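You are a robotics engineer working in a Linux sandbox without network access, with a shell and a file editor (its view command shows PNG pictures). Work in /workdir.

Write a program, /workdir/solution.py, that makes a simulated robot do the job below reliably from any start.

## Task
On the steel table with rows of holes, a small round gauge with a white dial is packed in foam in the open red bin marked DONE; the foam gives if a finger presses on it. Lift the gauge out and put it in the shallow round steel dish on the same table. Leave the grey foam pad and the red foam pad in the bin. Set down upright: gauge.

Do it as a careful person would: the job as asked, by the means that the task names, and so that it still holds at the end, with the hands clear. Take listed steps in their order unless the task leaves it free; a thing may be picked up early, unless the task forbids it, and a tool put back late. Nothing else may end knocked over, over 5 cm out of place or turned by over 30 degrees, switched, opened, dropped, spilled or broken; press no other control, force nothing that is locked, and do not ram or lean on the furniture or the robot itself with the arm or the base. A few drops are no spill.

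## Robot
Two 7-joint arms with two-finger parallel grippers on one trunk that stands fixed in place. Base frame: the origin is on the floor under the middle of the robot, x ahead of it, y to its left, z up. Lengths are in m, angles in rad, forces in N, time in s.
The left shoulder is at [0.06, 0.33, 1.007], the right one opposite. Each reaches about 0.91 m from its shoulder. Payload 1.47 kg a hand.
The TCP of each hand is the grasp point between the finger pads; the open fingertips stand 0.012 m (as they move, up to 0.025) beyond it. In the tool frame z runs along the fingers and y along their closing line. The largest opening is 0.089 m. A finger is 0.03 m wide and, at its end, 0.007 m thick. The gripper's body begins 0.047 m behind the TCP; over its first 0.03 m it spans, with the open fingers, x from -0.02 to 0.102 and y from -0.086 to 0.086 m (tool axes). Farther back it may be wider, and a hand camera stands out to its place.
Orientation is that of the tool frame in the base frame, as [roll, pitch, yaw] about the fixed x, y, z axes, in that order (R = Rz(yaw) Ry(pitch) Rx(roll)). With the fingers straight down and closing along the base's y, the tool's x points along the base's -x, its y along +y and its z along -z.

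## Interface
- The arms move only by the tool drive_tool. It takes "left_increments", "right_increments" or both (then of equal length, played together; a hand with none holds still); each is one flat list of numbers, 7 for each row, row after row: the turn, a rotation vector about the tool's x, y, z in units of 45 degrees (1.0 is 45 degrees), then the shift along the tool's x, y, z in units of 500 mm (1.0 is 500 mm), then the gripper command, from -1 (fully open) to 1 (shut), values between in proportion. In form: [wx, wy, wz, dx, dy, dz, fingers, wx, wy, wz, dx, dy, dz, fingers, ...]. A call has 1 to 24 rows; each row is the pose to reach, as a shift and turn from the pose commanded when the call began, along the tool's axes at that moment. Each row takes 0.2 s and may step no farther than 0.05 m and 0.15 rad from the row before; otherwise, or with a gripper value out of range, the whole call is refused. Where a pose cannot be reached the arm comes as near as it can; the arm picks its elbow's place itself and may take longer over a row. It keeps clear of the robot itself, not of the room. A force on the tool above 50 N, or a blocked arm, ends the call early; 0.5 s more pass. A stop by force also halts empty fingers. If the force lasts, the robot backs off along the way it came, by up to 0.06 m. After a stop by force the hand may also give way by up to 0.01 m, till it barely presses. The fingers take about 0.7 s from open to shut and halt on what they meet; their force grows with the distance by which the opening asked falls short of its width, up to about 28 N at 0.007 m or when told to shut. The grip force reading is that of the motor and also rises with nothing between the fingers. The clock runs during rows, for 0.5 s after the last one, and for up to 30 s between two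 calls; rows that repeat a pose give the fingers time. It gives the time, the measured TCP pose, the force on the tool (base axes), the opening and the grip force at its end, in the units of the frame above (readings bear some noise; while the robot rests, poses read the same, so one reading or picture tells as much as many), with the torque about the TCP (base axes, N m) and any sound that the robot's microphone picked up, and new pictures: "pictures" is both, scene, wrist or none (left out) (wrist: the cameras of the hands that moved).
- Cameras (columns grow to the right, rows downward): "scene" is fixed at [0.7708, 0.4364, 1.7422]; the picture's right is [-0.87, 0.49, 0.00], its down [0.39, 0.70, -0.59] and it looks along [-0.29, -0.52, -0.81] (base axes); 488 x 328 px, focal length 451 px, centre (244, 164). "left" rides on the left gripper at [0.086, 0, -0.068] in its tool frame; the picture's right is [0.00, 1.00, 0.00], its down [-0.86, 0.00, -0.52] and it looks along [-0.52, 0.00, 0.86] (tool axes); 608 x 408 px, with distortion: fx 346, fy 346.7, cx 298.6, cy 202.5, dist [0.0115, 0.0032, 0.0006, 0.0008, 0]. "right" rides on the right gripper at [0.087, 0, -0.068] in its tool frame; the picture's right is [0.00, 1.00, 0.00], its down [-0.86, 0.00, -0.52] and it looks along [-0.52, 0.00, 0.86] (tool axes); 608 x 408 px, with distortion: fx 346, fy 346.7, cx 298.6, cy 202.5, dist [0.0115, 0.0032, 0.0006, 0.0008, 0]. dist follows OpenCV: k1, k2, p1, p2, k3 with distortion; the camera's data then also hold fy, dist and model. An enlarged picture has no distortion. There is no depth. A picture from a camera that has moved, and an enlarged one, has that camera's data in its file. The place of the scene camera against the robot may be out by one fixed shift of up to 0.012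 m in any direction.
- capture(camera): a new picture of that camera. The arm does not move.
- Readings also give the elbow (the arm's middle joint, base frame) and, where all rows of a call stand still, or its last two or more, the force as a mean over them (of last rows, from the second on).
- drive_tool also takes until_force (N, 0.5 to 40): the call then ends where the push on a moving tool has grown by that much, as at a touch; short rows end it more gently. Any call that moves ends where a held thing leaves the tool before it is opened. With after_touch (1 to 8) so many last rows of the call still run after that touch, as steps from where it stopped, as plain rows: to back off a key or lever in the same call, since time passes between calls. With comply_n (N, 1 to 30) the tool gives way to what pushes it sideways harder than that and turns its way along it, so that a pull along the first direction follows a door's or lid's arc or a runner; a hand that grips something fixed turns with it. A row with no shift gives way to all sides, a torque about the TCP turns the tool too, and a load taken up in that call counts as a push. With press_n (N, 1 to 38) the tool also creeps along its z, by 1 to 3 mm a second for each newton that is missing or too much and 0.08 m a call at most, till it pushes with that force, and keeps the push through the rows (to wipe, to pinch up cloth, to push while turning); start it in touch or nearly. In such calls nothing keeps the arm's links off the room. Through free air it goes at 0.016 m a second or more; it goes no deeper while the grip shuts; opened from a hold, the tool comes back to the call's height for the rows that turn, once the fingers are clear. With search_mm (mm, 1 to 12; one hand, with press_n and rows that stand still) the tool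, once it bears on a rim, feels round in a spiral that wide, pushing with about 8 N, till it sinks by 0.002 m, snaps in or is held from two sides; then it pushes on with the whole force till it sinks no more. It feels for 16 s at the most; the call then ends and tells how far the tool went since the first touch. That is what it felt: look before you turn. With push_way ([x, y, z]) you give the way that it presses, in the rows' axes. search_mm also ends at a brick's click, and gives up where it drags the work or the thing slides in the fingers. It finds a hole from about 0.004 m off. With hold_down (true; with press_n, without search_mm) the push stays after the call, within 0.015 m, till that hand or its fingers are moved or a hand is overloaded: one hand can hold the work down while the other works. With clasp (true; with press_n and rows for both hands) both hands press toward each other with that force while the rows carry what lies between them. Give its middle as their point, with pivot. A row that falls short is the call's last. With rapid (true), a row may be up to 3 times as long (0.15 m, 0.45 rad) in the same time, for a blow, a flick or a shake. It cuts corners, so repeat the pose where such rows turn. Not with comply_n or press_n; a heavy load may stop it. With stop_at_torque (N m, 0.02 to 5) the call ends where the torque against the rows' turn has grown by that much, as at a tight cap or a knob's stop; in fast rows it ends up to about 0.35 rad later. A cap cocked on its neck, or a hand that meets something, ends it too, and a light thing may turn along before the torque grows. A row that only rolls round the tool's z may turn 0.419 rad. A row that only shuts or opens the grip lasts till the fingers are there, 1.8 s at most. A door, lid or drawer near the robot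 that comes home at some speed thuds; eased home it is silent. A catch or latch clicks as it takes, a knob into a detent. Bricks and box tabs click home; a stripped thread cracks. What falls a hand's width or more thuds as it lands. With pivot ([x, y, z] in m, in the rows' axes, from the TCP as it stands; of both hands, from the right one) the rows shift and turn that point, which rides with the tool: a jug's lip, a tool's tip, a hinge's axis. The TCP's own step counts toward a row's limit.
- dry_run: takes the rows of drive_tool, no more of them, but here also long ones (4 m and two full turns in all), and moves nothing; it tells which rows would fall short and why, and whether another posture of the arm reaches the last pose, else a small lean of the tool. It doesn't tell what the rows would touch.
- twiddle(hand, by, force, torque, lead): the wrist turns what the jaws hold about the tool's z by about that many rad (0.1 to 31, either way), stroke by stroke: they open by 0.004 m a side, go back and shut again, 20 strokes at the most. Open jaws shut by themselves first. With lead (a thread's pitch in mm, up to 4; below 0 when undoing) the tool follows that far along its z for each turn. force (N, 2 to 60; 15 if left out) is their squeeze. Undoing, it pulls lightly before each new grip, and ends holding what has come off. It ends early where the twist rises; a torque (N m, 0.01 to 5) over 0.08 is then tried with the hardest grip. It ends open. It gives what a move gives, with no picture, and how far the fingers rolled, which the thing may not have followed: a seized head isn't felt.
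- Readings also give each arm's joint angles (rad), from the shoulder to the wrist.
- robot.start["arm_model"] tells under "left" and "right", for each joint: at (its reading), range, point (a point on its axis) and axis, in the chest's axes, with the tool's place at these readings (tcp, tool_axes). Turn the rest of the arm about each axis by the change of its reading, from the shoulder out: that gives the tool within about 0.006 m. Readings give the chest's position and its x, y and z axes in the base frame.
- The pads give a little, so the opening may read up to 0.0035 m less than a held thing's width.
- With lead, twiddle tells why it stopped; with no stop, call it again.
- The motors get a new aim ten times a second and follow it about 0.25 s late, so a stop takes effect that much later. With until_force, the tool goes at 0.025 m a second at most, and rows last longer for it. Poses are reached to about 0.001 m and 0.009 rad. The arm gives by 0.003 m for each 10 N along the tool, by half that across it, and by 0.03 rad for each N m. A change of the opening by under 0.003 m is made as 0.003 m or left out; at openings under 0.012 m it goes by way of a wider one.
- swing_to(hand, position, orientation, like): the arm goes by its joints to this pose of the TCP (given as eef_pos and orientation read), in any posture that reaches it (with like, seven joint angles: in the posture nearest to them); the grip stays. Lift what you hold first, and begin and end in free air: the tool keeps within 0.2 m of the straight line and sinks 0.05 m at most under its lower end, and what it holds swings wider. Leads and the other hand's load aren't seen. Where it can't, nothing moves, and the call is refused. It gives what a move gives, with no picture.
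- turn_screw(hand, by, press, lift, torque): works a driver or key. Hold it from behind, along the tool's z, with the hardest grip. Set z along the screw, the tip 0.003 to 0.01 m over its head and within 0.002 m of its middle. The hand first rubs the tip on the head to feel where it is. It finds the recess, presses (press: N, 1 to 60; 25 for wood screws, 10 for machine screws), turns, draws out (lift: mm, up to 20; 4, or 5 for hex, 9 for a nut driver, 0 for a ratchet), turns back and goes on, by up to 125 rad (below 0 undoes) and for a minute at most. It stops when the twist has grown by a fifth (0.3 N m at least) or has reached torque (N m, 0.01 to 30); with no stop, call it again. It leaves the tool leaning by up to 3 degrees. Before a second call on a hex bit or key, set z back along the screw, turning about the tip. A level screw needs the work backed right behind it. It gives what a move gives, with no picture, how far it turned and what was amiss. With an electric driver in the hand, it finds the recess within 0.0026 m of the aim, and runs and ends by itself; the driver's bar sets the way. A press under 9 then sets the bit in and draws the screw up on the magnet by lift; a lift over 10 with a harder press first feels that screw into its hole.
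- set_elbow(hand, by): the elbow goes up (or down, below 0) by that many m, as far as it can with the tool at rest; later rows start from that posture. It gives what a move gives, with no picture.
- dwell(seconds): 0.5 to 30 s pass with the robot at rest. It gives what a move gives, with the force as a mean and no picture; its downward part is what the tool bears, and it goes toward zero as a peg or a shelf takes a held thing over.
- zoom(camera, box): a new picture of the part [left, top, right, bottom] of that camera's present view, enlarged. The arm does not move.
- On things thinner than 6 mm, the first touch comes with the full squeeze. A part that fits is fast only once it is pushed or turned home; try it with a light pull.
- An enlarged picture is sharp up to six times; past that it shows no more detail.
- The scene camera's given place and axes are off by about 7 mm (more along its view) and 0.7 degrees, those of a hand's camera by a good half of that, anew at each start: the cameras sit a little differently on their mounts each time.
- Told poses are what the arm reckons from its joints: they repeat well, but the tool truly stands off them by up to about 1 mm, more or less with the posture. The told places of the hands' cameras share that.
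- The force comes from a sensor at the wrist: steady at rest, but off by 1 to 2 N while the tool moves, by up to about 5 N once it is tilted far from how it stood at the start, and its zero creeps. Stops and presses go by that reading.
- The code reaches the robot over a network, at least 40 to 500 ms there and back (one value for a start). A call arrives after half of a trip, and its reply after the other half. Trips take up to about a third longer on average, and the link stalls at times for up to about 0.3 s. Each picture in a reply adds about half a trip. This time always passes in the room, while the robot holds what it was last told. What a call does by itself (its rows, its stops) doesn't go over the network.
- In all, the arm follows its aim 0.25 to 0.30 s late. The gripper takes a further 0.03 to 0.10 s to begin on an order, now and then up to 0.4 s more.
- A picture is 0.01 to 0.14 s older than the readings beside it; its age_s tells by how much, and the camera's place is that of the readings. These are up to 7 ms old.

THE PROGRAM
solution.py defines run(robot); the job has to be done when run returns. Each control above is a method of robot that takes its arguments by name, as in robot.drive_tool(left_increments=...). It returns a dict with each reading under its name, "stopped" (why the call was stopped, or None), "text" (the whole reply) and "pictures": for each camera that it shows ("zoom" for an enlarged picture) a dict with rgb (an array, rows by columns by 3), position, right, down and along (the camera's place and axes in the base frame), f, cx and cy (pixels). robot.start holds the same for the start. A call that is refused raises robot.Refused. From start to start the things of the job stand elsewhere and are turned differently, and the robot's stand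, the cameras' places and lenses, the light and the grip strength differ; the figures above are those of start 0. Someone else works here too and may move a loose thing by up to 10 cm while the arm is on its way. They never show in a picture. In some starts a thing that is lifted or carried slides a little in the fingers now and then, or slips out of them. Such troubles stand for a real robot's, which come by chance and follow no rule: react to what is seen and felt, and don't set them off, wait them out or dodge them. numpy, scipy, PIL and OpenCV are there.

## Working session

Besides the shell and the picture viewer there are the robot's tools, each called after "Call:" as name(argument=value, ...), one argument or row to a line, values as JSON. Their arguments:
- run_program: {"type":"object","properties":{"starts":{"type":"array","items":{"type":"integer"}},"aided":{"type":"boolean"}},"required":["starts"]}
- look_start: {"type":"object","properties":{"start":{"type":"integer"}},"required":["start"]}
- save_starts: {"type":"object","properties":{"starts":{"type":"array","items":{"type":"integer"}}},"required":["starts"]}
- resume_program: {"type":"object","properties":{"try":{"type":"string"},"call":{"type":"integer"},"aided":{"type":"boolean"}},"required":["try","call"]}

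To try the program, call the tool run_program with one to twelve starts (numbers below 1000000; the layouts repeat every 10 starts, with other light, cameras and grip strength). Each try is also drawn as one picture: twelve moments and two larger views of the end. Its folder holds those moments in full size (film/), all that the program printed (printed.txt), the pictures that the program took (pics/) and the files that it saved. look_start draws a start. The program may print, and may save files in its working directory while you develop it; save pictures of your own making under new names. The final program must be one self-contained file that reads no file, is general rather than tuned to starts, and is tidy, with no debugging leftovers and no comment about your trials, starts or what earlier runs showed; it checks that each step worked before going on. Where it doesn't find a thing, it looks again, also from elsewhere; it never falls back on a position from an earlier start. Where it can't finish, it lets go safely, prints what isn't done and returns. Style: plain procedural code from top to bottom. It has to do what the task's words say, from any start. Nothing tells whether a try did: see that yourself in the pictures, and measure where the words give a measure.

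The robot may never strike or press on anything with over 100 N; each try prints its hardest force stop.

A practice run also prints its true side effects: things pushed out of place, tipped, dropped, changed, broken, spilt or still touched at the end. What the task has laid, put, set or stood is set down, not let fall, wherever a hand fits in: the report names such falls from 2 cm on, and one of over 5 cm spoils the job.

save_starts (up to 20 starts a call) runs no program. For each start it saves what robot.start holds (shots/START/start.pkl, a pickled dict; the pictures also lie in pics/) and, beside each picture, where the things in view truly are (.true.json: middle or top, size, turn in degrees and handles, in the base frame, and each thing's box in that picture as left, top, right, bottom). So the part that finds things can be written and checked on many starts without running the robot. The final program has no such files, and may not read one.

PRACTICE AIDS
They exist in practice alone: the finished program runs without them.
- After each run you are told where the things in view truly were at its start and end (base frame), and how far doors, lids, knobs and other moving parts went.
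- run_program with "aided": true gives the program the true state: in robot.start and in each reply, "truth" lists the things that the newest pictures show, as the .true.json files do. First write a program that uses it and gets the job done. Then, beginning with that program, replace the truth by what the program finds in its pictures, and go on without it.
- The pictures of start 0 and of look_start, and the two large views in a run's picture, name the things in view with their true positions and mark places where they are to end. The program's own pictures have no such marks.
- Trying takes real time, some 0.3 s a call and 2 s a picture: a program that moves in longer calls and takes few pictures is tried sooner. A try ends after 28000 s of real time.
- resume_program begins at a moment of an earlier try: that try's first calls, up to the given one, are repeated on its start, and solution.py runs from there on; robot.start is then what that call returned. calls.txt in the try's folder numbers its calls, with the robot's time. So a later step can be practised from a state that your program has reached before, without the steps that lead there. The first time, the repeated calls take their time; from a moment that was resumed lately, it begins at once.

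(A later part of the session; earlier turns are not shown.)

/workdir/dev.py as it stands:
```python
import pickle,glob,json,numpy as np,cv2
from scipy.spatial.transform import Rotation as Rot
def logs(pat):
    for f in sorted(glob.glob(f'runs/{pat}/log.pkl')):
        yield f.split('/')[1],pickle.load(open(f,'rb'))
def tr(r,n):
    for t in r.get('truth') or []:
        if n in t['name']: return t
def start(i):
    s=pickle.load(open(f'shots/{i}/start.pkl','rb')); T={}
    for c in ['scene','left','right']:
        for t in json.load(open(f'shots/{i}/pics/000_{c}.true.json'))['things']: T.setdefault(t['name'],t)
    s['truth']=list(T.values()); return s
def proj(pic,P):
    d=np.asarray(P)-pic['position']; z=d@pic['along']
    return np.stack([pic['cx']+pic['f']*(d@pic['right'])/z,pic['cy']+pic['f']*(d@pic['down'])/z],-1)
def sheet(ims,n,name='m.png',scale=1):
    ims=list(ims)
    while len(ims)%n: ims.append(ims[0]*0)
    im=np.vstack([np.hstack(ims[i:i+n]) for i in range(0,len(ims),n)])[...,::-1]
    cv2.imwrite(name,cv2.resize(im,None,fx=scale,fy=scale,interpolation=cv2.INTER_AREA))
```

View /workdir/m.png

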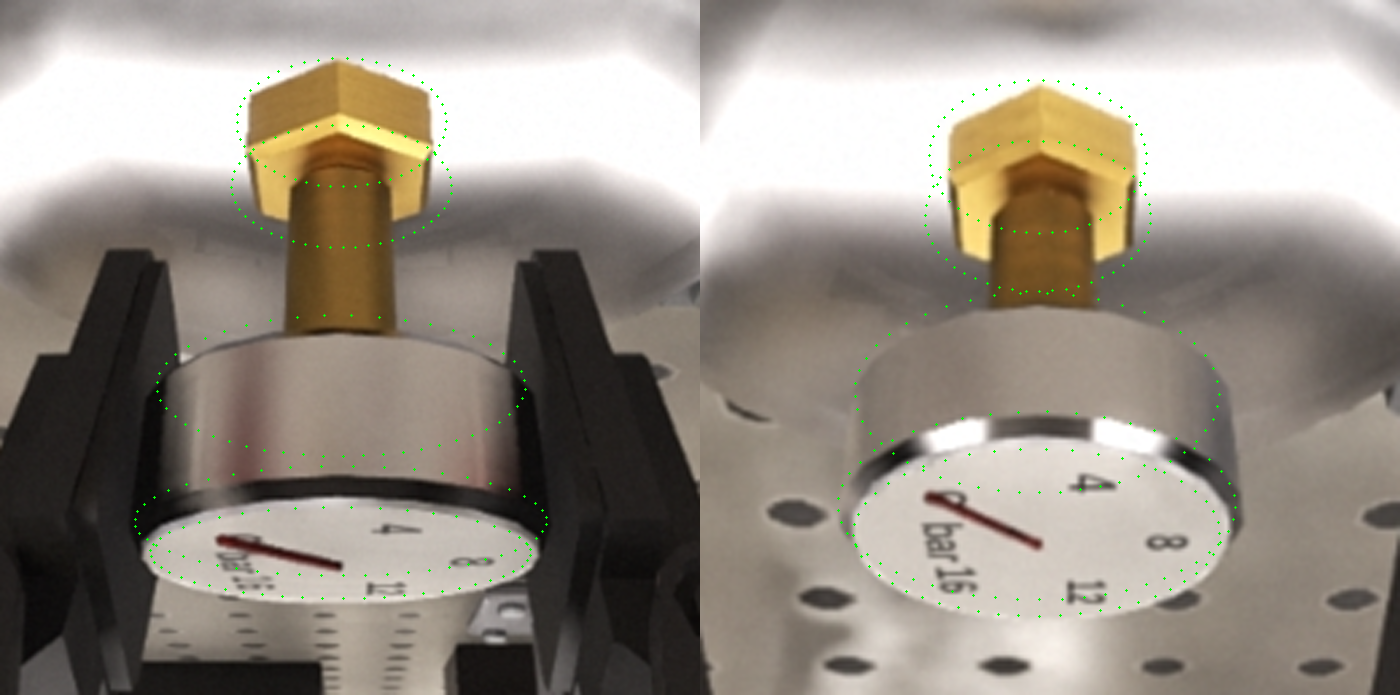

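```bash
cd /workdir; cat > rect.py <<'E'
from dev import *
out=[]
for i in (2,9,14):
    s=start(i); b=np.array(tr(s,'bin')['centre'])
    u,v=np.meshgrid(np.arange(-0.2,0.42,0.001),np.arange(0.38,-0.12,-0.001))
    P=np.stack([b[0]+(u+v)/2**.5,b[1]+(u-v)/2**.5,0.908+0*u],-1)
    for c in ('scene','left','right'):
        p=s['pictures'][c]; q=proj(p,P).astype(np.float32)
        im=cv2.remap(p['rgb'],q[...,0],q[...,1],cv2.INTER_CUBIC)
        for k in range(0,620,100): im[::4,k]=(0,255,0)
        for k in range(80,500,100): im[k,::4]=(0,255,0)
        out.append(im)
sheet(out,3,scale=0.9)
E
python3 rect.py
```

```text
(no output)
```

View /workdir/m.png

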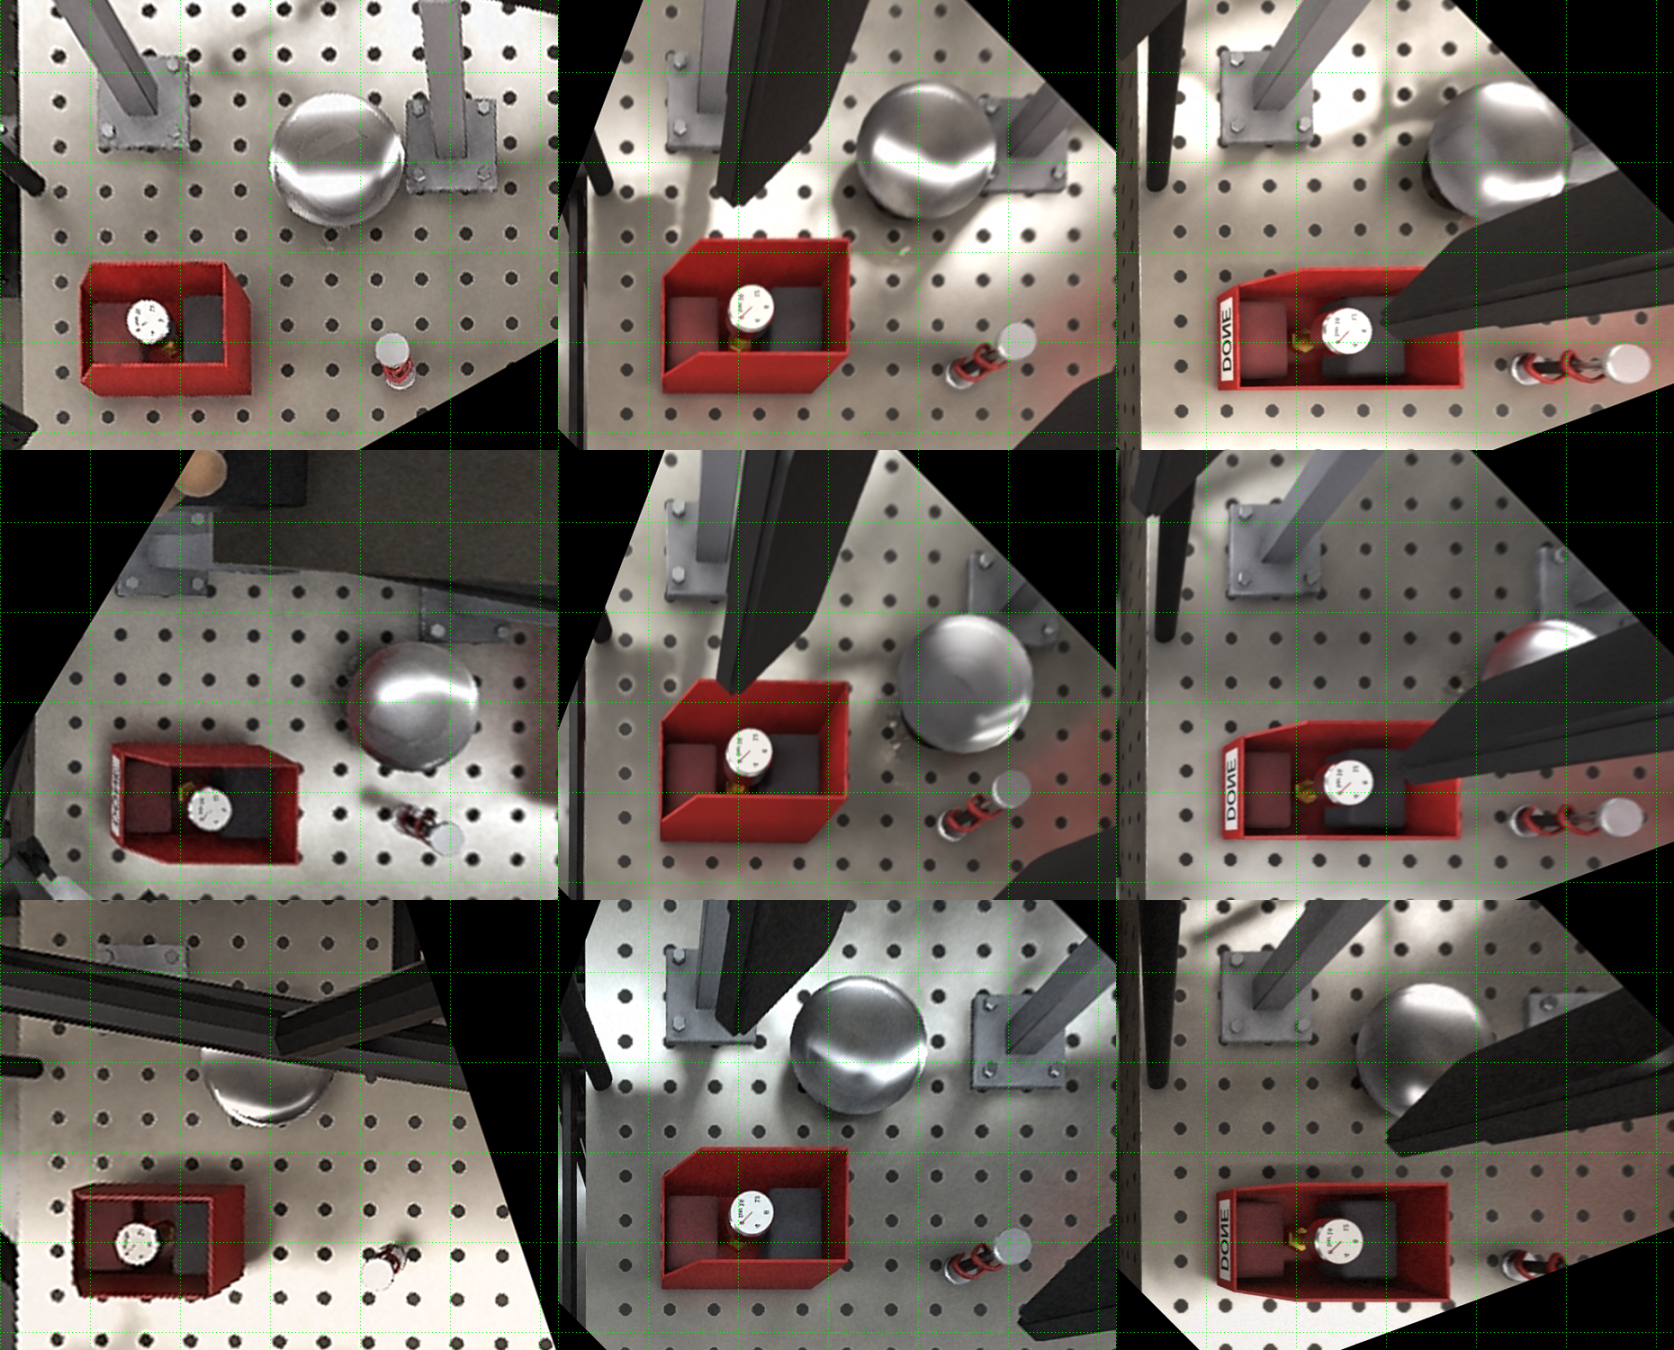

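```bash
cd /workdir; ls; cat dev.py; echo ------; cat lib0.py; echo ------; cat ex3.py; echo -----; cat rect.py; ls runs
```

```text
b0.png
b1.png
b2.png
big.py
dev.py
ex1.py
ex2.py
ex3.py
ex4.py
ex5.py
g.png
geo.py
grid.py
lastpics.py
lib0.py
m.png
m0.png
m1.png
m2.png
m3.png
m4.png
mont.py
pics
rect.py
runs
shots
solution.py
start0
tab.py
tri.py
import pickle,glob,json,numpy as np,cv2
from scipy.spatial.transform import Rotation as Rot
def logs(pat):
    for f in sorted(glob.glob(f'runs/{pat}/log.pkl')):
        yield f.split('/')[1],pickle.load(open(f,'rb'))
def tr(r,n):
    for t in r.get('truth') or []:
        if n in t['name']: return t
def start(i):
    s=pickle.load(open(f'shots/{i}/start.pkl','rb')); T={}
    for c in ['scene','left','right']:
        for t in json.load(open(f'shots/{i}/pics/000_{c}.true.json'))['things']: T.setdefault(t['name'],t)
    s['truth']=list(T.values()); return s
def proj(pic,P):
    d=np.asarray(P)-pic['position']; z=d@pic['along']
    return np.stack([pic['cx']+pic['f']*(d@pic['right'])/z,pic['cy']+pic['f']*(d@pic['down'])/z],-1)
def sheet(ims,n,name='m.png',scale=1):
    ims=list(ims)
    while len(ims)%n: ims.append(ims[0]*0)
    im=np.vstack([np.hstack(ims[i:i+n]) for i in range(0,len(ims),n)])[...,::-1]
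    cv2.imwrite(name,cv2.resize(im,None,fx=scale,fy=scale,interpolation=cv2.INTER_AREA))
------
import numpy as np, cv2, pickle
from scipy.spatial.transform import Rotation as Rot
def pose(r,h='left'):
    return np.array(r[h+'_eef_pos']),Rot.from_euler('xyz',r[h+'_orientation']).as_matrix()
def attitude(heading,lean):
    return Rot.from_euler('yz',[-lean,heading]).as_matrix()@np.diag([-1.,1,-1])
def rows_to(p0,R0,p,R,g,step=0.03,turn=0.1):
    d=R0.T@(np.array(p)-p0); w=Rot.from_matrix(R0.T@R).as_rotvec()
    n=int(max(1,np.ceil(np.linalg.norm(d)/step),np.ceil(np.linalg.norm(w)/turn)))
    n=min(n,24)
    return [float(x) for k in range(1,n+1) for x in (*(w*k/n/(np.pi/4)),*(d*k/n/0.5),g)]
def go(robot,r,p,R,g,step=0.03,**kw):
    p0,R0=pose(r)
    r=robot.drive_tool(left_increments=rows_to(p0,R0,p,R,g,step),**kw)
    p1,R1=pose(r)
    print('go',np.round(p,4),'->',p1,'rot err',round(Rot.from_matrix(R1.T@R).magnitude(),4),'F',r['left_contact_force'],'w',r['left_grip_width'],r['left_grip_force'],r['stopped'],r['clock'])
    return r
def proj(pic,P):
    d=np.asarray(P)-pic['position']; z=d@pic['along']
    return np.stack([pic['cx']+pic['f']*(d@pic['right'])/z,pic['cy']+pic['f']*(d@pic['down'])/z],-1)
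def zoom_at(robot,cam,pic,P,half):
    u,v=proj(pic,P); H,W=pic['rgb'].shape[:2]
    hw=half*W/H
    u=np.clip(u,hw,W-hw);v=np.clip(v,half,H-half)
    return robot.zoom(camera=cam,box=[int(u-hw),int(v-half),int(u+hw),int(v+half)])
------
LOG=[]
def go(robot,r,p,R,g,step=0.03,**kw):
    p0,R0=pose(r)
    r=robot.drive_tool(left_increments=rows_to(p0,R0,p,R,g,step),**kw)
    LOG.append(r)
    return r
def tr(r,n):
    for t in r['truth']:
        if n in t['name']: return t
def run(robot):
    try: job(robot)
    finally: pickle.dump([robot.start]+LOG,open('log.pkl','wb'))
def job(robot):
    r=robot.start
    g=np.array(tr(r,'gauge')['centre']); d0=np.array(tr(r,'dish')['centre'])
    lean=np.radians(24); hd=np.radians(-40)
    f=np.array([np.cos(hd),np.sin(hd),0])
    r=go(robot,r,g*[1,1,0]+[0,0,1.12]-0.03*f,attitude(np.radians(-25),0.1),-1,pictures='wrist')
    R=attitude(hd,lean)
    for k in range(3):
        if tr(r,'gauge'): g=np.array(tr(r,'gauge')['centre'])
        tcp=np.array([g[0],g[1],0.955])
        r=go(robot,r,tcp+[0,0,0.085],R,-0.45,pictures='wrist')
        if np.linalg.norm(np.array(tr(r,'gauge')['centre'])-g)<0.002: break
        print('gauge moved',g,tr(r,'gauge')['centre'])
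    r=go(robot,r,tcp,R,-0.45,step=0.01,until_force=8)
    r=go(robot,r,tcp,R,1)
    print('grip',r['left_grip_width'],r['left_grip_force'],r['left_contact_force'],pose(r)[0]-tcp,r['left_joint angles'][6])
    r=go(robot,r,tcp+[0,0,0.10],R,1,step=0.01,pictures='wrist')
    def inhand(r):
        t=tr(r,'gauge');p,R=pose(r)
        print(r['clock'],'w',r['left_grip_width'],t and ((np.array(t['centre'])-p).round(3),t.get('tilt')),r['stopped'] and r['stopped'][:20])
        return r['left_grip_width']>0.03
    if not inhand(r): return go(robot,r,pose(r)[0]+[0,0,0.03],R,-1,pictures='both')
    d=d0
    for k in range(3):
        hd=np.arctan2(d[1]-0.33,d[0]-0.06); R=attitude(hd,lean)
        pl=np.array([d[0],d[1],0.979])
        r=go(robot,r,pl-0.09*R[:,2]-0.03*np.array([np.cos(hd),np.sin(hd),0]),R,1,step=0.02,pictures='wrist')
        if not inhand(r): return go(robot,r,pose(r)[0]+[0,0,0.03],R,-1,pictures='both')
        d1=np.array(tr(r,'dish')['centre'])
        if np.linalg.norm(d1-d)<0.002: break
        print('dish moved',d,d1); d=d1
    r=go(robot,r,pl+[0,0,0.02],R,1,step=0.01,until_force=5,pictures='wrist')
    if not inhand(r): return go(robot,r,pose(r)[0]-0.05*R[:,2],R,-1,pictures='both')
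    r=go(robot,r,pl+[0,0,-0.012],R,1,step=0.002,until_force=2,pictures='wrist')
    inhand(r)
    p,_=pose(r)
    r=go(robot,r,p,R,-0.5)
    r=go(robot,r,p-0.1*R[:,2],R,-0.5,step=0.01,pictures='wrist')
-----
from dev import *
out=[]
for i in (2,9,14):
    s=start(i); b=np.array(tr(s,'bin')['centre'])
    u,v=np.meshgrid(np.arange(-0.2,0.42,0.001),np.arange(0.38,-0.12,-0.001))
    P=np.stack([b[0]+(u+v)/2**.5,b[1]+(u-v)/2**.5,0.908+0*u],-1)
    for c in ('scene','left','right'):
        p=s['pictures'][c]; q=proj(p,P).astype(np.float32)
        im=cv2.remap(p['rgb'],q[...,0],q[...,1],cv2.INTER_CUBIC)
        for k in range(0,620,100): im[::4,k]=(0,255,0)
        for k in range(80,500,100): im[k,::4]=(0,255,0)
        out.append(im)
sheet(out,3,scale=0.9)
002_start2
003_start2
004_start8
005_start9
006_start0
006_start1
006_start2
006_start3
006_start4
006_start5
006_start6
006_start7
006_start8
006_start9
007_start1
007_start2
007_start4
007_start8
007_start9
008_start0
008_start1
008_start5
008_start8
008_start9
009_start20
009_start21
009_start22
009_start23
009_start24
009_start25
009_start26
009_start27
009_start28
009_start29
009_start30
009_start31
```

View /workdir/start0/pics/000_left.png

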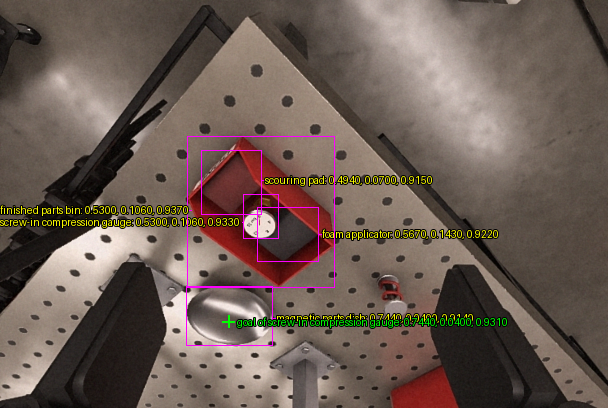

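View /workdir/start0/pics/000_scene.png

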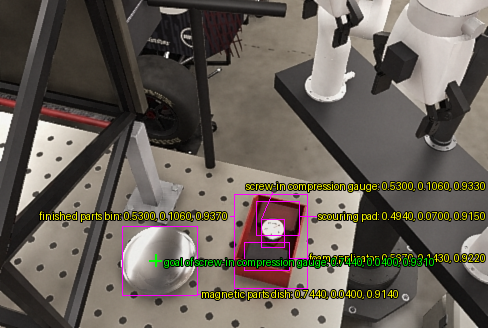

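```bash
cd /workdir; cat > t.py <<'E'
from dev import *
for name,L in logs('00[68]_*'):
    print(name,[(i,list((r.get('pictures') or {}).keys())) for i,r in enumerate(L) if r.get('pictures')])
n,L=next(logs('006_start0'))
ims=[r['pictures']['left']['rgb'] for r in L if r.get('pictures') and 'left' in r['pictures']]
sheet(ims,3,scale=0.9)
print({k:v for k,v in L[1]['pictures']['left'].items() if k!='rgb'})
print(L[1]['text'])
print(L[1].keys())
print(L[1]['truth'])
E
python t.py
```

```text
006_start0 [(0, ['scene', 'right', 'left']), (1, ['left']), (2, ['left']), (5, ['left']), (6, ['left']), (7, ['left']), (8, ['left']), (10, ['left'])]
006_start1 [(0, ['scene', 'right', 'left']), (1, ['left']), (2, ['left']), (5, ['left']), (6, ['left']), (7, ['left']), (8, ['left']), (10, ['left'])]
006_start2 [(0, ['scene', 'right', 'left']), (1, ['left']), (2, ['left']), (5, ['left']), (6, ['scene', 'left'])]
006_start3 [(0, ['scene', 'right', 'left']), (1, ['left']), (2, ['left']), (5, ['left']), (6, ['left']), (7, ['left']), (8, ['left']), (10, ['left'])]
006_start4 [(0, ['scene', 'right', 'left']), (1, ['left']), (2, ['left']), (5, ['left']), (6, ['scene', 'left'])]
006_start5 [(0, ['scene', 'right', 'left']), (1, ['left']), (2, ['left']), (5, ['left']), (6, ['scene', 'left'])]
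006_start6 [(0, ['scene', 'right', 'left']), (1, ['left']), (2, ['left']), (5, ['left']), (6, ['left']), (7, ['left']), (8, ['left']), (10, ['left'])]
006_start7 [(0, ['scene', 'right', 'left']), (1, ['left']), (2, ['left']), (5, ['left']), (6, ['left']), (7, ['left']), (8, ['left']), (10, ['left'])]
006_start8 [(0, ['scene', 'right', 'left']), (1, ['left']), (2, ['left']), (5, ['left']), (6, ['left']), (7, ['left']), (8, ['left']), (10, ['left'])]
006_start9 [(0, ['scene', 'right', 'left']), (1, ['left']), (2, ['left']), (5, ['left']), (6, ['left']), (7, ['scene', 'left'])]
008_start0 [(0, ['scene', 'right', 'left']), (1, ['left']), (2, ['left']), (5, ['left']), (6, ['left']), (7, ['left']), (8, ['left']), (10, ['left'])]
008_start1 [(0, ['scene', 'right', 'left']), (1, ['left']), (2, ['left']), (5, ['left']), (6, ['left']), (7, ['left']), (8, ['left']), (10, ['left'])]
008_start5 [(0, ['scene', 'right', 'left']), (1, ['left']), (2, ['left']), (5, ['left']), (6, ['left']), (7, ['left']), (8, ['left']), (10, ['left'])]
008_start8 [(0, ['scene', 'right', 'left']), (1, ['left']), (2, ['left']), (5, ['left']), (6, ['left']), (7, ['left']), (8, ['left']), (10, ['left'])]
008_start9 [(0, ['scene', 'right', 'left']), (1, ['left']), (2, ['left']), (5, ['left']), (6, ['left']), (7, ['left']), (8, ['left']), (10, ['left'])]
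{'position': array([0.4232, 0.1652, 1.1793]), 'right': array([ 0.4243,  0.9055, -0.0014]), 'down': array([ 0.7267, -0.3396,  0.5971]), 'along': array([ 0.5403, -0.2544, -0.8022]), 'f': 346.0, 'cx': 298.6, 'cy': 202.5, 'fy': 346.7, 'dist': array([0.0115, 0.0032, 0.0006, 0.0008, 0.    ]), 'model': 'radial', 'age_s': 0.021}
clock: 2.4
left_eef_pos: [0.5075, 0.125, 1.1199]
left_orientation: [-3.14, 0.098, 2.703]
left_contact_force: [0.0, -0.8, -0.4]
left_moment: [0.11, 0.0, 0.01]
left_grip_width: 0.0887
left_grip_force: 0.1
left_joint angles: [1.857, -0.122, -1.342, 1.651, -0.126, 1.421, -3.056]
left_elbow: [0.1159, 0.3381, 1.299]
right_eef_pos: [0.3034, -0.1033, 1.2091]
right_orientation: [3.141, 0.0, 3.141]
right_contact_force: [-0.1, -0.4, 0.3]
right_moment: [0.05, -0.02, 0.01]
right_grip_width: 0.0887
right_grip_force: 0.0
right_joint angles: [0.73, -0.372, 0.014, 1.703, 0.005, 1.81, -2.398]
right_elbow: [0.0171, -0.3683, 1.2988]
left joints allow a turn about the tool's z of: [0.524, -6.109]
chest position: [0.0002, 0.0001, 1.0071]
chest axes: [[1.0, 0.0, 0.0], [0.0, 1.0, 0.0], [0.0, 0.0, 1.0]]
dict_keys(['stopped', 'text', 'clock', 'left_eef_pos', 'left_orientation', 'left_contact_force', 'left_moment', 'left_grip_width', 'left_grip_force', 'left_joint angles', 'left_elbow', 'right_eef_pos', 'right_orientation', 'right_contact_force', 'right_moment', 'right_grip_width', 'right_grip_force', 'right_joint angles', 'right_elbow', "left joints allow a turn about the tool's z of", 'chest position', 'chest axes', 'truth', 'pictures'])
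[{'name': 'screw-in compression gauge', 'centre': [0.53, 0.106, 0.933], 'size': [0.044, 0.044, 0.058], 'yaw': -45.0, 'tilt': 0, 'foot_top_z': [0.904, 0.962]}, {'name': 'magnetic parts dish', 'centre': [0.744, 0.04, 0.914], 'size': [0.144, 0.144, 0.028], 'yaw': -113.0, 'tilt': 0, 'foot_top_z': [0.9, 0.928]}, {'name': 'foam applicator', 'centre': [0.567, 0.143, 0.922], 'corners': [[0.612, 0.134, 0.929], [0.558, 0.188, 0.917], [0.522, 0.152, 0.929], [0.576, 0.098, 0.929]], 'top_z': 0.939}, {'name': 'scouring pad', 'centre': [0.494, 0.07, 0.915], 'corners': [[0.539, 0.061, 0.917], [0.485, 0.115, 0.917], [0.448, 0.078, 0.914], [0.502, 0.024, 0.917]], 'top_z': 0.926}, {'name': 'finished parts bin', 'centre': [0.53, 0.106, 0.937], 'size': [0.105, 0.17, 0.075], 'yaw': -45.0, 'tilt': 0, 'foot_top_z': [0.9, 0.975]}, {'name': 'red valve spring retainer', 'centre': [0.686, 0.304, 0.955], 'moves': 'slides', 'axis': [0.0, 0.0, -1.0], 'now': -0.0, 'shut_open': [0.0, 0.016]}, {'name': 'valve spring', 'centre': [0.686, 0.304, 0.917], 'size': [0.036, 0.036, 0.035], 'yaw': -45.0, 'tilt': 0, 'foot_top_z': [0.9, 0.935]}]
```

View /workdir/m.png

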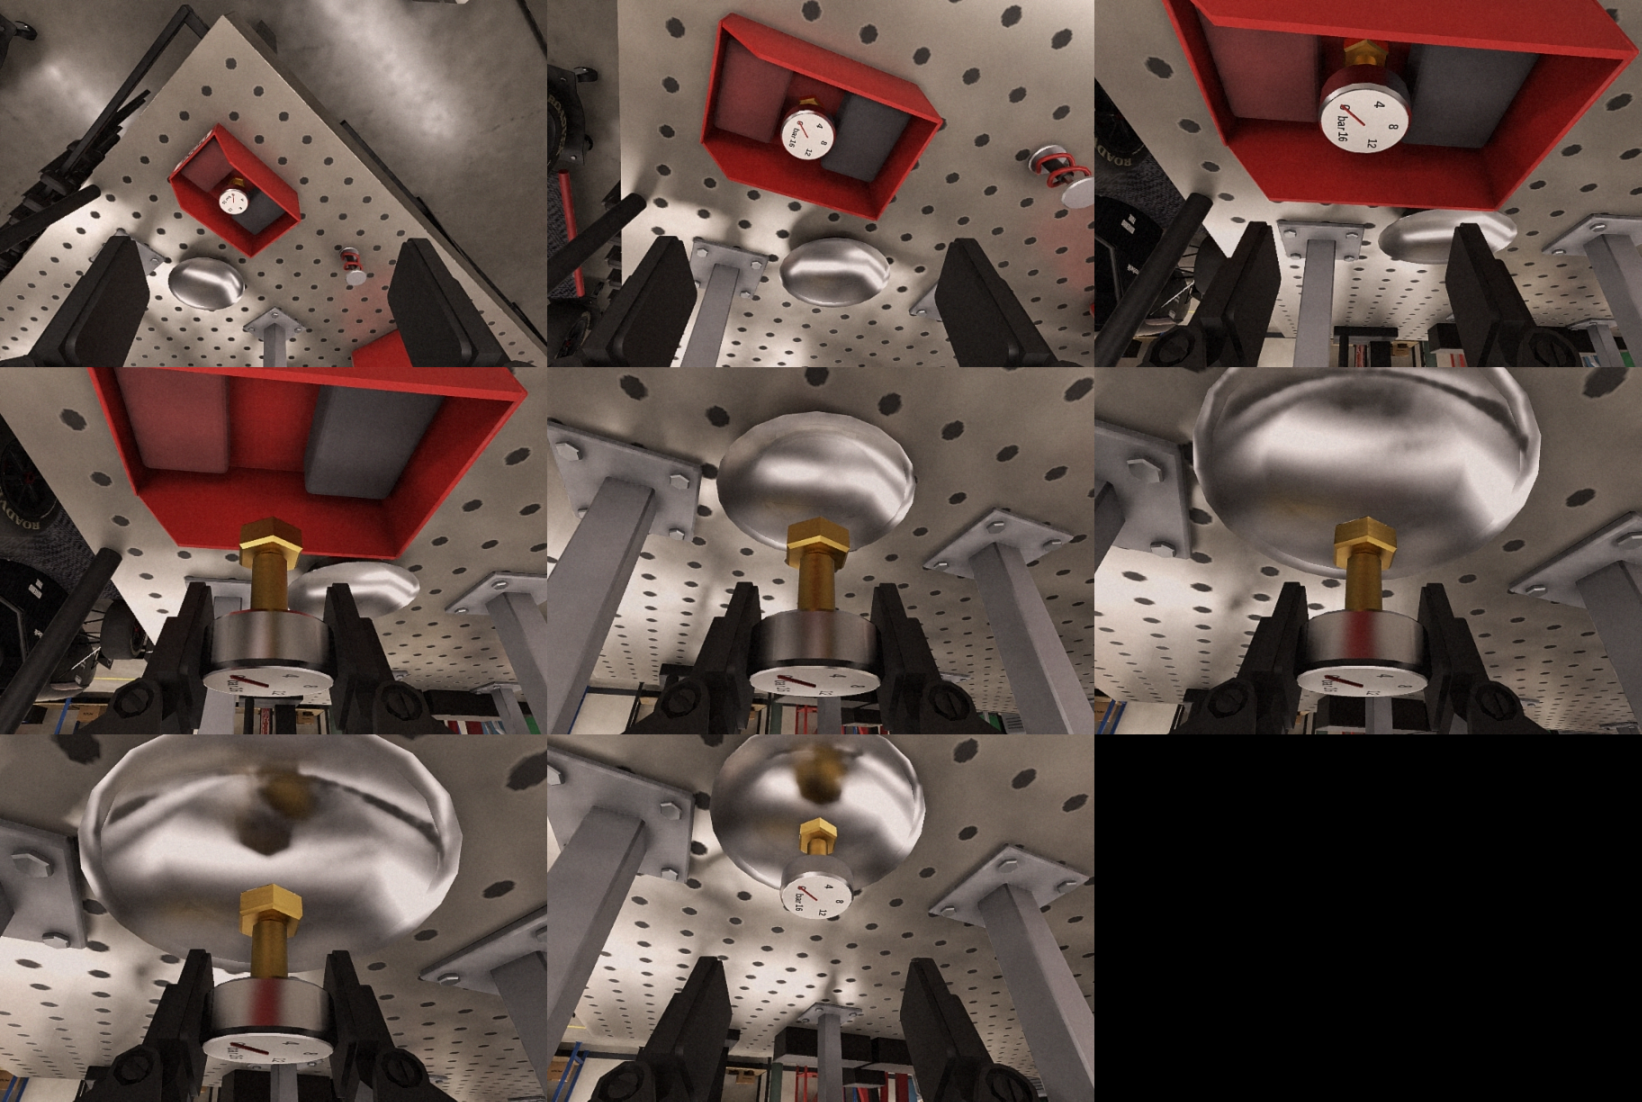

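```bash
cd /workdir; cat ex5.py; cat > t.py <<'E'
from dev import *
ims=[]
for name,L in logs('009_*'):
    idx=[(i) for i,r in enumerate(L) if r.get('pictures')]
    t=tr(L[-1],'gauge')
    print(name,idx,t and (t['centre'],t.get('tilt'),t.get('yaw')),tr(L[0],'bin')['centre'])
    ims.append(L[-1]['pictures']['left']['rgb'])
sheet(ims,3,scale=0.8)
E
python t.py
```

```text
LOG=[]
def go(robot,r,p,R,g,step=0.03,**kw):
    p0,R0=pose(r)
    r=robot.drive_tool(left_increments=rows_to(p0,R0,p,R,g,step),**kw)
    LOG.append(r)
    return r
def tr(r,n):
    for t in r['truth']:
        if n in t['name']: return t
def run(robot):
    try: job(robot)
    finally: pickle.dump([robot.start]+LOG,open('log.pkl','wb'))
def job(robot):
    r=robot.start
    rng=np.random.default_rng(int(r['left_eef_pos'][2]*1e4))
    g=np.array(tr(r,'gauge')['centre']); d=np.array(tr(r,'dish')['centre']); b=g.copy()
    lean=np.radians(22)
    for it in range(3):
        hd=np.radians(-38) if it==0 else np.arctan2(g[1]-0.33,g[0]-0.06)
        R=attitude(hd,lean)
        for k in range(3):
            tcp=g+[0,0,0.017]
            r=go(robot,r,tcp-0.09*R[:,2],R,-0.45,pictures='wrist')
            g1=np.array(tr(r,'gauge')['centre'])
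            if np.linalg.norm(g1-g)<0.002: break
            print('gauge moved',g,g1); g=g1
        r=go(robot,r,tcp+[0,0,0.035],R,-0.45,step=0.02)
        r=go(robot,r,tcp,R,-0.45,step=0.01,until_force=10)
        r=go(robot,r,tcp,R,1)
        if it==0: print('grip',r['left_grip_width'],r['left_contact_force'],(pose(r)[0]-tcp).round(4))
        r=go(robot,r,tcp*[1,1,0]+[0,0,1.045],R,1,step=0.015,pictures='wrist')
        s=rng.uniform(0.1,0.85)
        if r['left_grip_width']>0.03:
            q=(b+(d-b)*s)*[1,1,0]+[0,0,1.045]
            r=go(robot,r,q,attitude(np.radians(-25),lean),1,step=0.02,pictures='wrist')
        else: s=-1
        if r['left_grip_width']<0.03: print('slip')
        q,R=pose(r)
        r=go(robot,r,q,R,-1)
        r=robot.dwell(seconds=1)
        hd=np.radians(-12); R=attitude(hd,0.1); f=np.array([np.cos(hd),np.sin(hd),0]); l=np.cross([0,0,1],f)
        back=0.06+max(0,(q-d)@f+0.1)*0.5
        for side in (0.06,-0.06):
            r=go(robot,r,q*[1,1,0]-back*f+side*l+[0,0,1.09],R,-1,pictures='wrist' if side>0 else 'both')
        t=tr(r,'gauge'); print(round(s,2),q,t and {k:v for k,v in t.items() if k!='name'})
        if not t or t['tilt']>5 or np.linalg.norm(np.array(t['centre'])-d)<0.08: break
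        g=np.array(t['centre'])
        if 0.02<np.linalg.norm((g-b)[:2])<0.12: break
009_start20 [0, 1, 5, 6, 8, 9] ([0.62, 0.088, 0.918], 78, -109.0) [0.53, 0.106, 0.937]
009_start21 [0, 1, 5, 7, 8] ([0.419, 0.112, 0.933], 52, -36.0) [0.424, 0.142, 0.937]
009_start22 [0, 1, 5, 6, 8, 9] ([0.519, 0.052, 0.918], 78, 45.0) [0.46, 0.106, 0.937]
009_start23 [0, 1, 5, 6, 8, 9] ([0.563, -0.137, 0.918], 78, -16.0) [0.495, 0.071, 0.937]
009_start24 [0, 1, 5, 6, 8, 9] ([0.574, 0.12, 0.918], 78, -70.0) [0.46, 0.106, 0.937]
009_start25 [0, 1, 5, 6, 8, 9] ([0.671, 0.191, 0.918], 78, -139.0) [0.424, 0.141, 0.937]
009_start26 [0, 1, 5, 6, 8, 9] ([0.608, -0.015, 0.929], 180, 104.0) [0.495, 0.071, 0.937]
009_start27 [0, 1, 5, 6, 8, 9] ([0.598, 0.163, 0.919], 80, 155.0) [0.495, 0.142, 0.937]
009_start28 [0, 1, 5, 7, 8] ([0.465, 0.157, 0.93], 62, -29.0) [0.46, 0.177, 0.937]
009_start29 [0, 1, 5, 6, 8, 9] ([0.571, 0.143, 0.918], 78, 29.0) [0.46, 0.106, 0.937]
009_start30 [0, 1, 5, 6, 8, 9] ([0.678, 0.133, 0.918], 77, -35.0) [0.53, 0.106, 0.937]
009_start31 [0, 1, 5, 6, 8, 9] ([0.486, 0.304, 0.919], 80, 99.0) [0.424, 0.142, 0.937]
```

View /workdir/m.png

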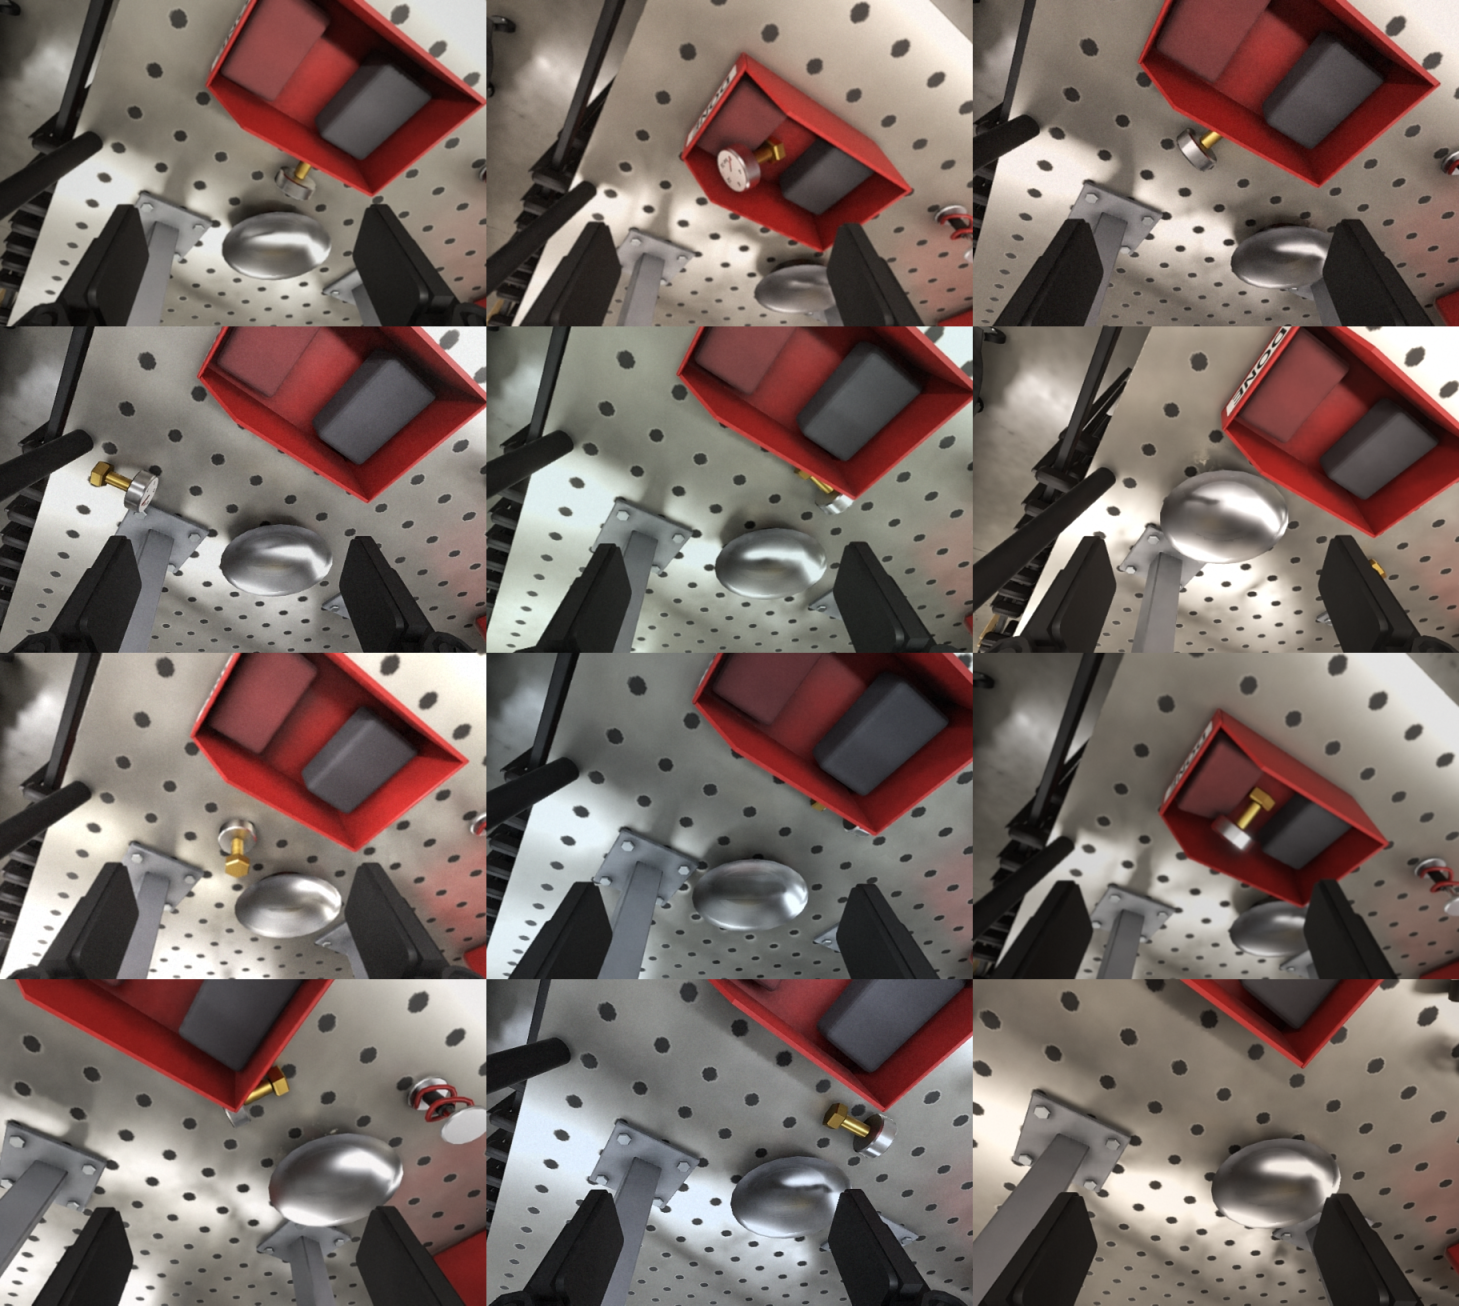

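```bash
cd /workdir; cat > t.py <<'E'
from dev import *
import pprint
s=start(0); pprint.pprint(s['arm_model']['left'],width=200,compact=True)
def maps(rgb):
    im=cv2.GaussianBlur(rgb.astype(np.float32),(0,0),0.8)+4
    hi,lo=im.max(2),im.min(2)
    plain=(lo>0.65*hi)&(lo>50)&(hi<240)
    cast=np.median(im[plain]/im[plain].mean(1,keepdims=True),0)
    r,g,b=np.moveaxis(im/cast,2,0)
    return (g-b)/(g+b+20),(r-g)/(r+g+20),np.minimum(np.minimum(r,g),b),cast
ims=[]
for name,i in [('006_start1',2),('006_start7',5),('006_start9',1),('008_start8',10),('009_start28',8),('009_start24',8),('009_start26',9)]:
    L=next(logs(name))[1]
    rgb=L[i]['pictures']['left']['rgb']
    y,rd,w,cast=maps(rgb); print(cast)
    c=lambda m,k:cv2.applyColorMap(np.clip(m*k,0,255).astype(np.uint8),cv2.COLORMAP_JET)[...,::-1]
    ims+=[rgb,c(y,510),c(rd,400),c(w,1)]
sheet(ims,4,scale=0.62)
E
python t.py
```

```text
{'at': [1.3926, -0.3173, -0.60895, 1.41197, -0.19548, 1.98584, -2.41414],
 'axis': [[0.0, 0.0, -1.0], [0.9842, 0.1772, 0.0], [0.0553, -0.3071, -0.9501], [0.7109, 0.6803, -0.1785], [-0.6835, 0.6086, -0.403], [0.6652, 0.7466, -0.0008], [0.0007, 0.0004, 1.0]],
 'point': [[0.06, 0.33, 0.0], [0.06, 0.33, 0.0], [0.0438, 0.42, 0.2784], [0.0806, 0.385, 0.2918], [0.3019, 0.2082, 0.4994], [0.3019, 0.2082, 0.4994], [0.3586, 0.1576, 0.4024]],
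 'range': [[-3.05433, 3.05433], [-2.02458, 2.05949], [-3.05433, 3.05433], [-0.05236, 3.15905], [-3.05433, 3.05433], [-1.65806, 3.10669], [-3.05433, 3.05433]],
 'slides': [False, False, False, False, False, False, False],
 'tcp': [0.3585, 0.1576, 0.2526],
 'tool_axes': [[-1.0, 0.0003, 0.0007], [0.0003, 1.0, -0.0004], [-0.0007, -0.0004, -1.0]]}
[1.0616773 1.0058312 0.932272 ]
[1.029713  1.0044736 0.963737 ]
[1.0517377 1.0051352 0.9413735]
[1.0910138 1.0034    0.9040084]
[1.0574396  1.006751   0.93313384]
[1.0093259  1.032314   0.95550466]
[1.0517135 1.0005242 0.9443725]
```

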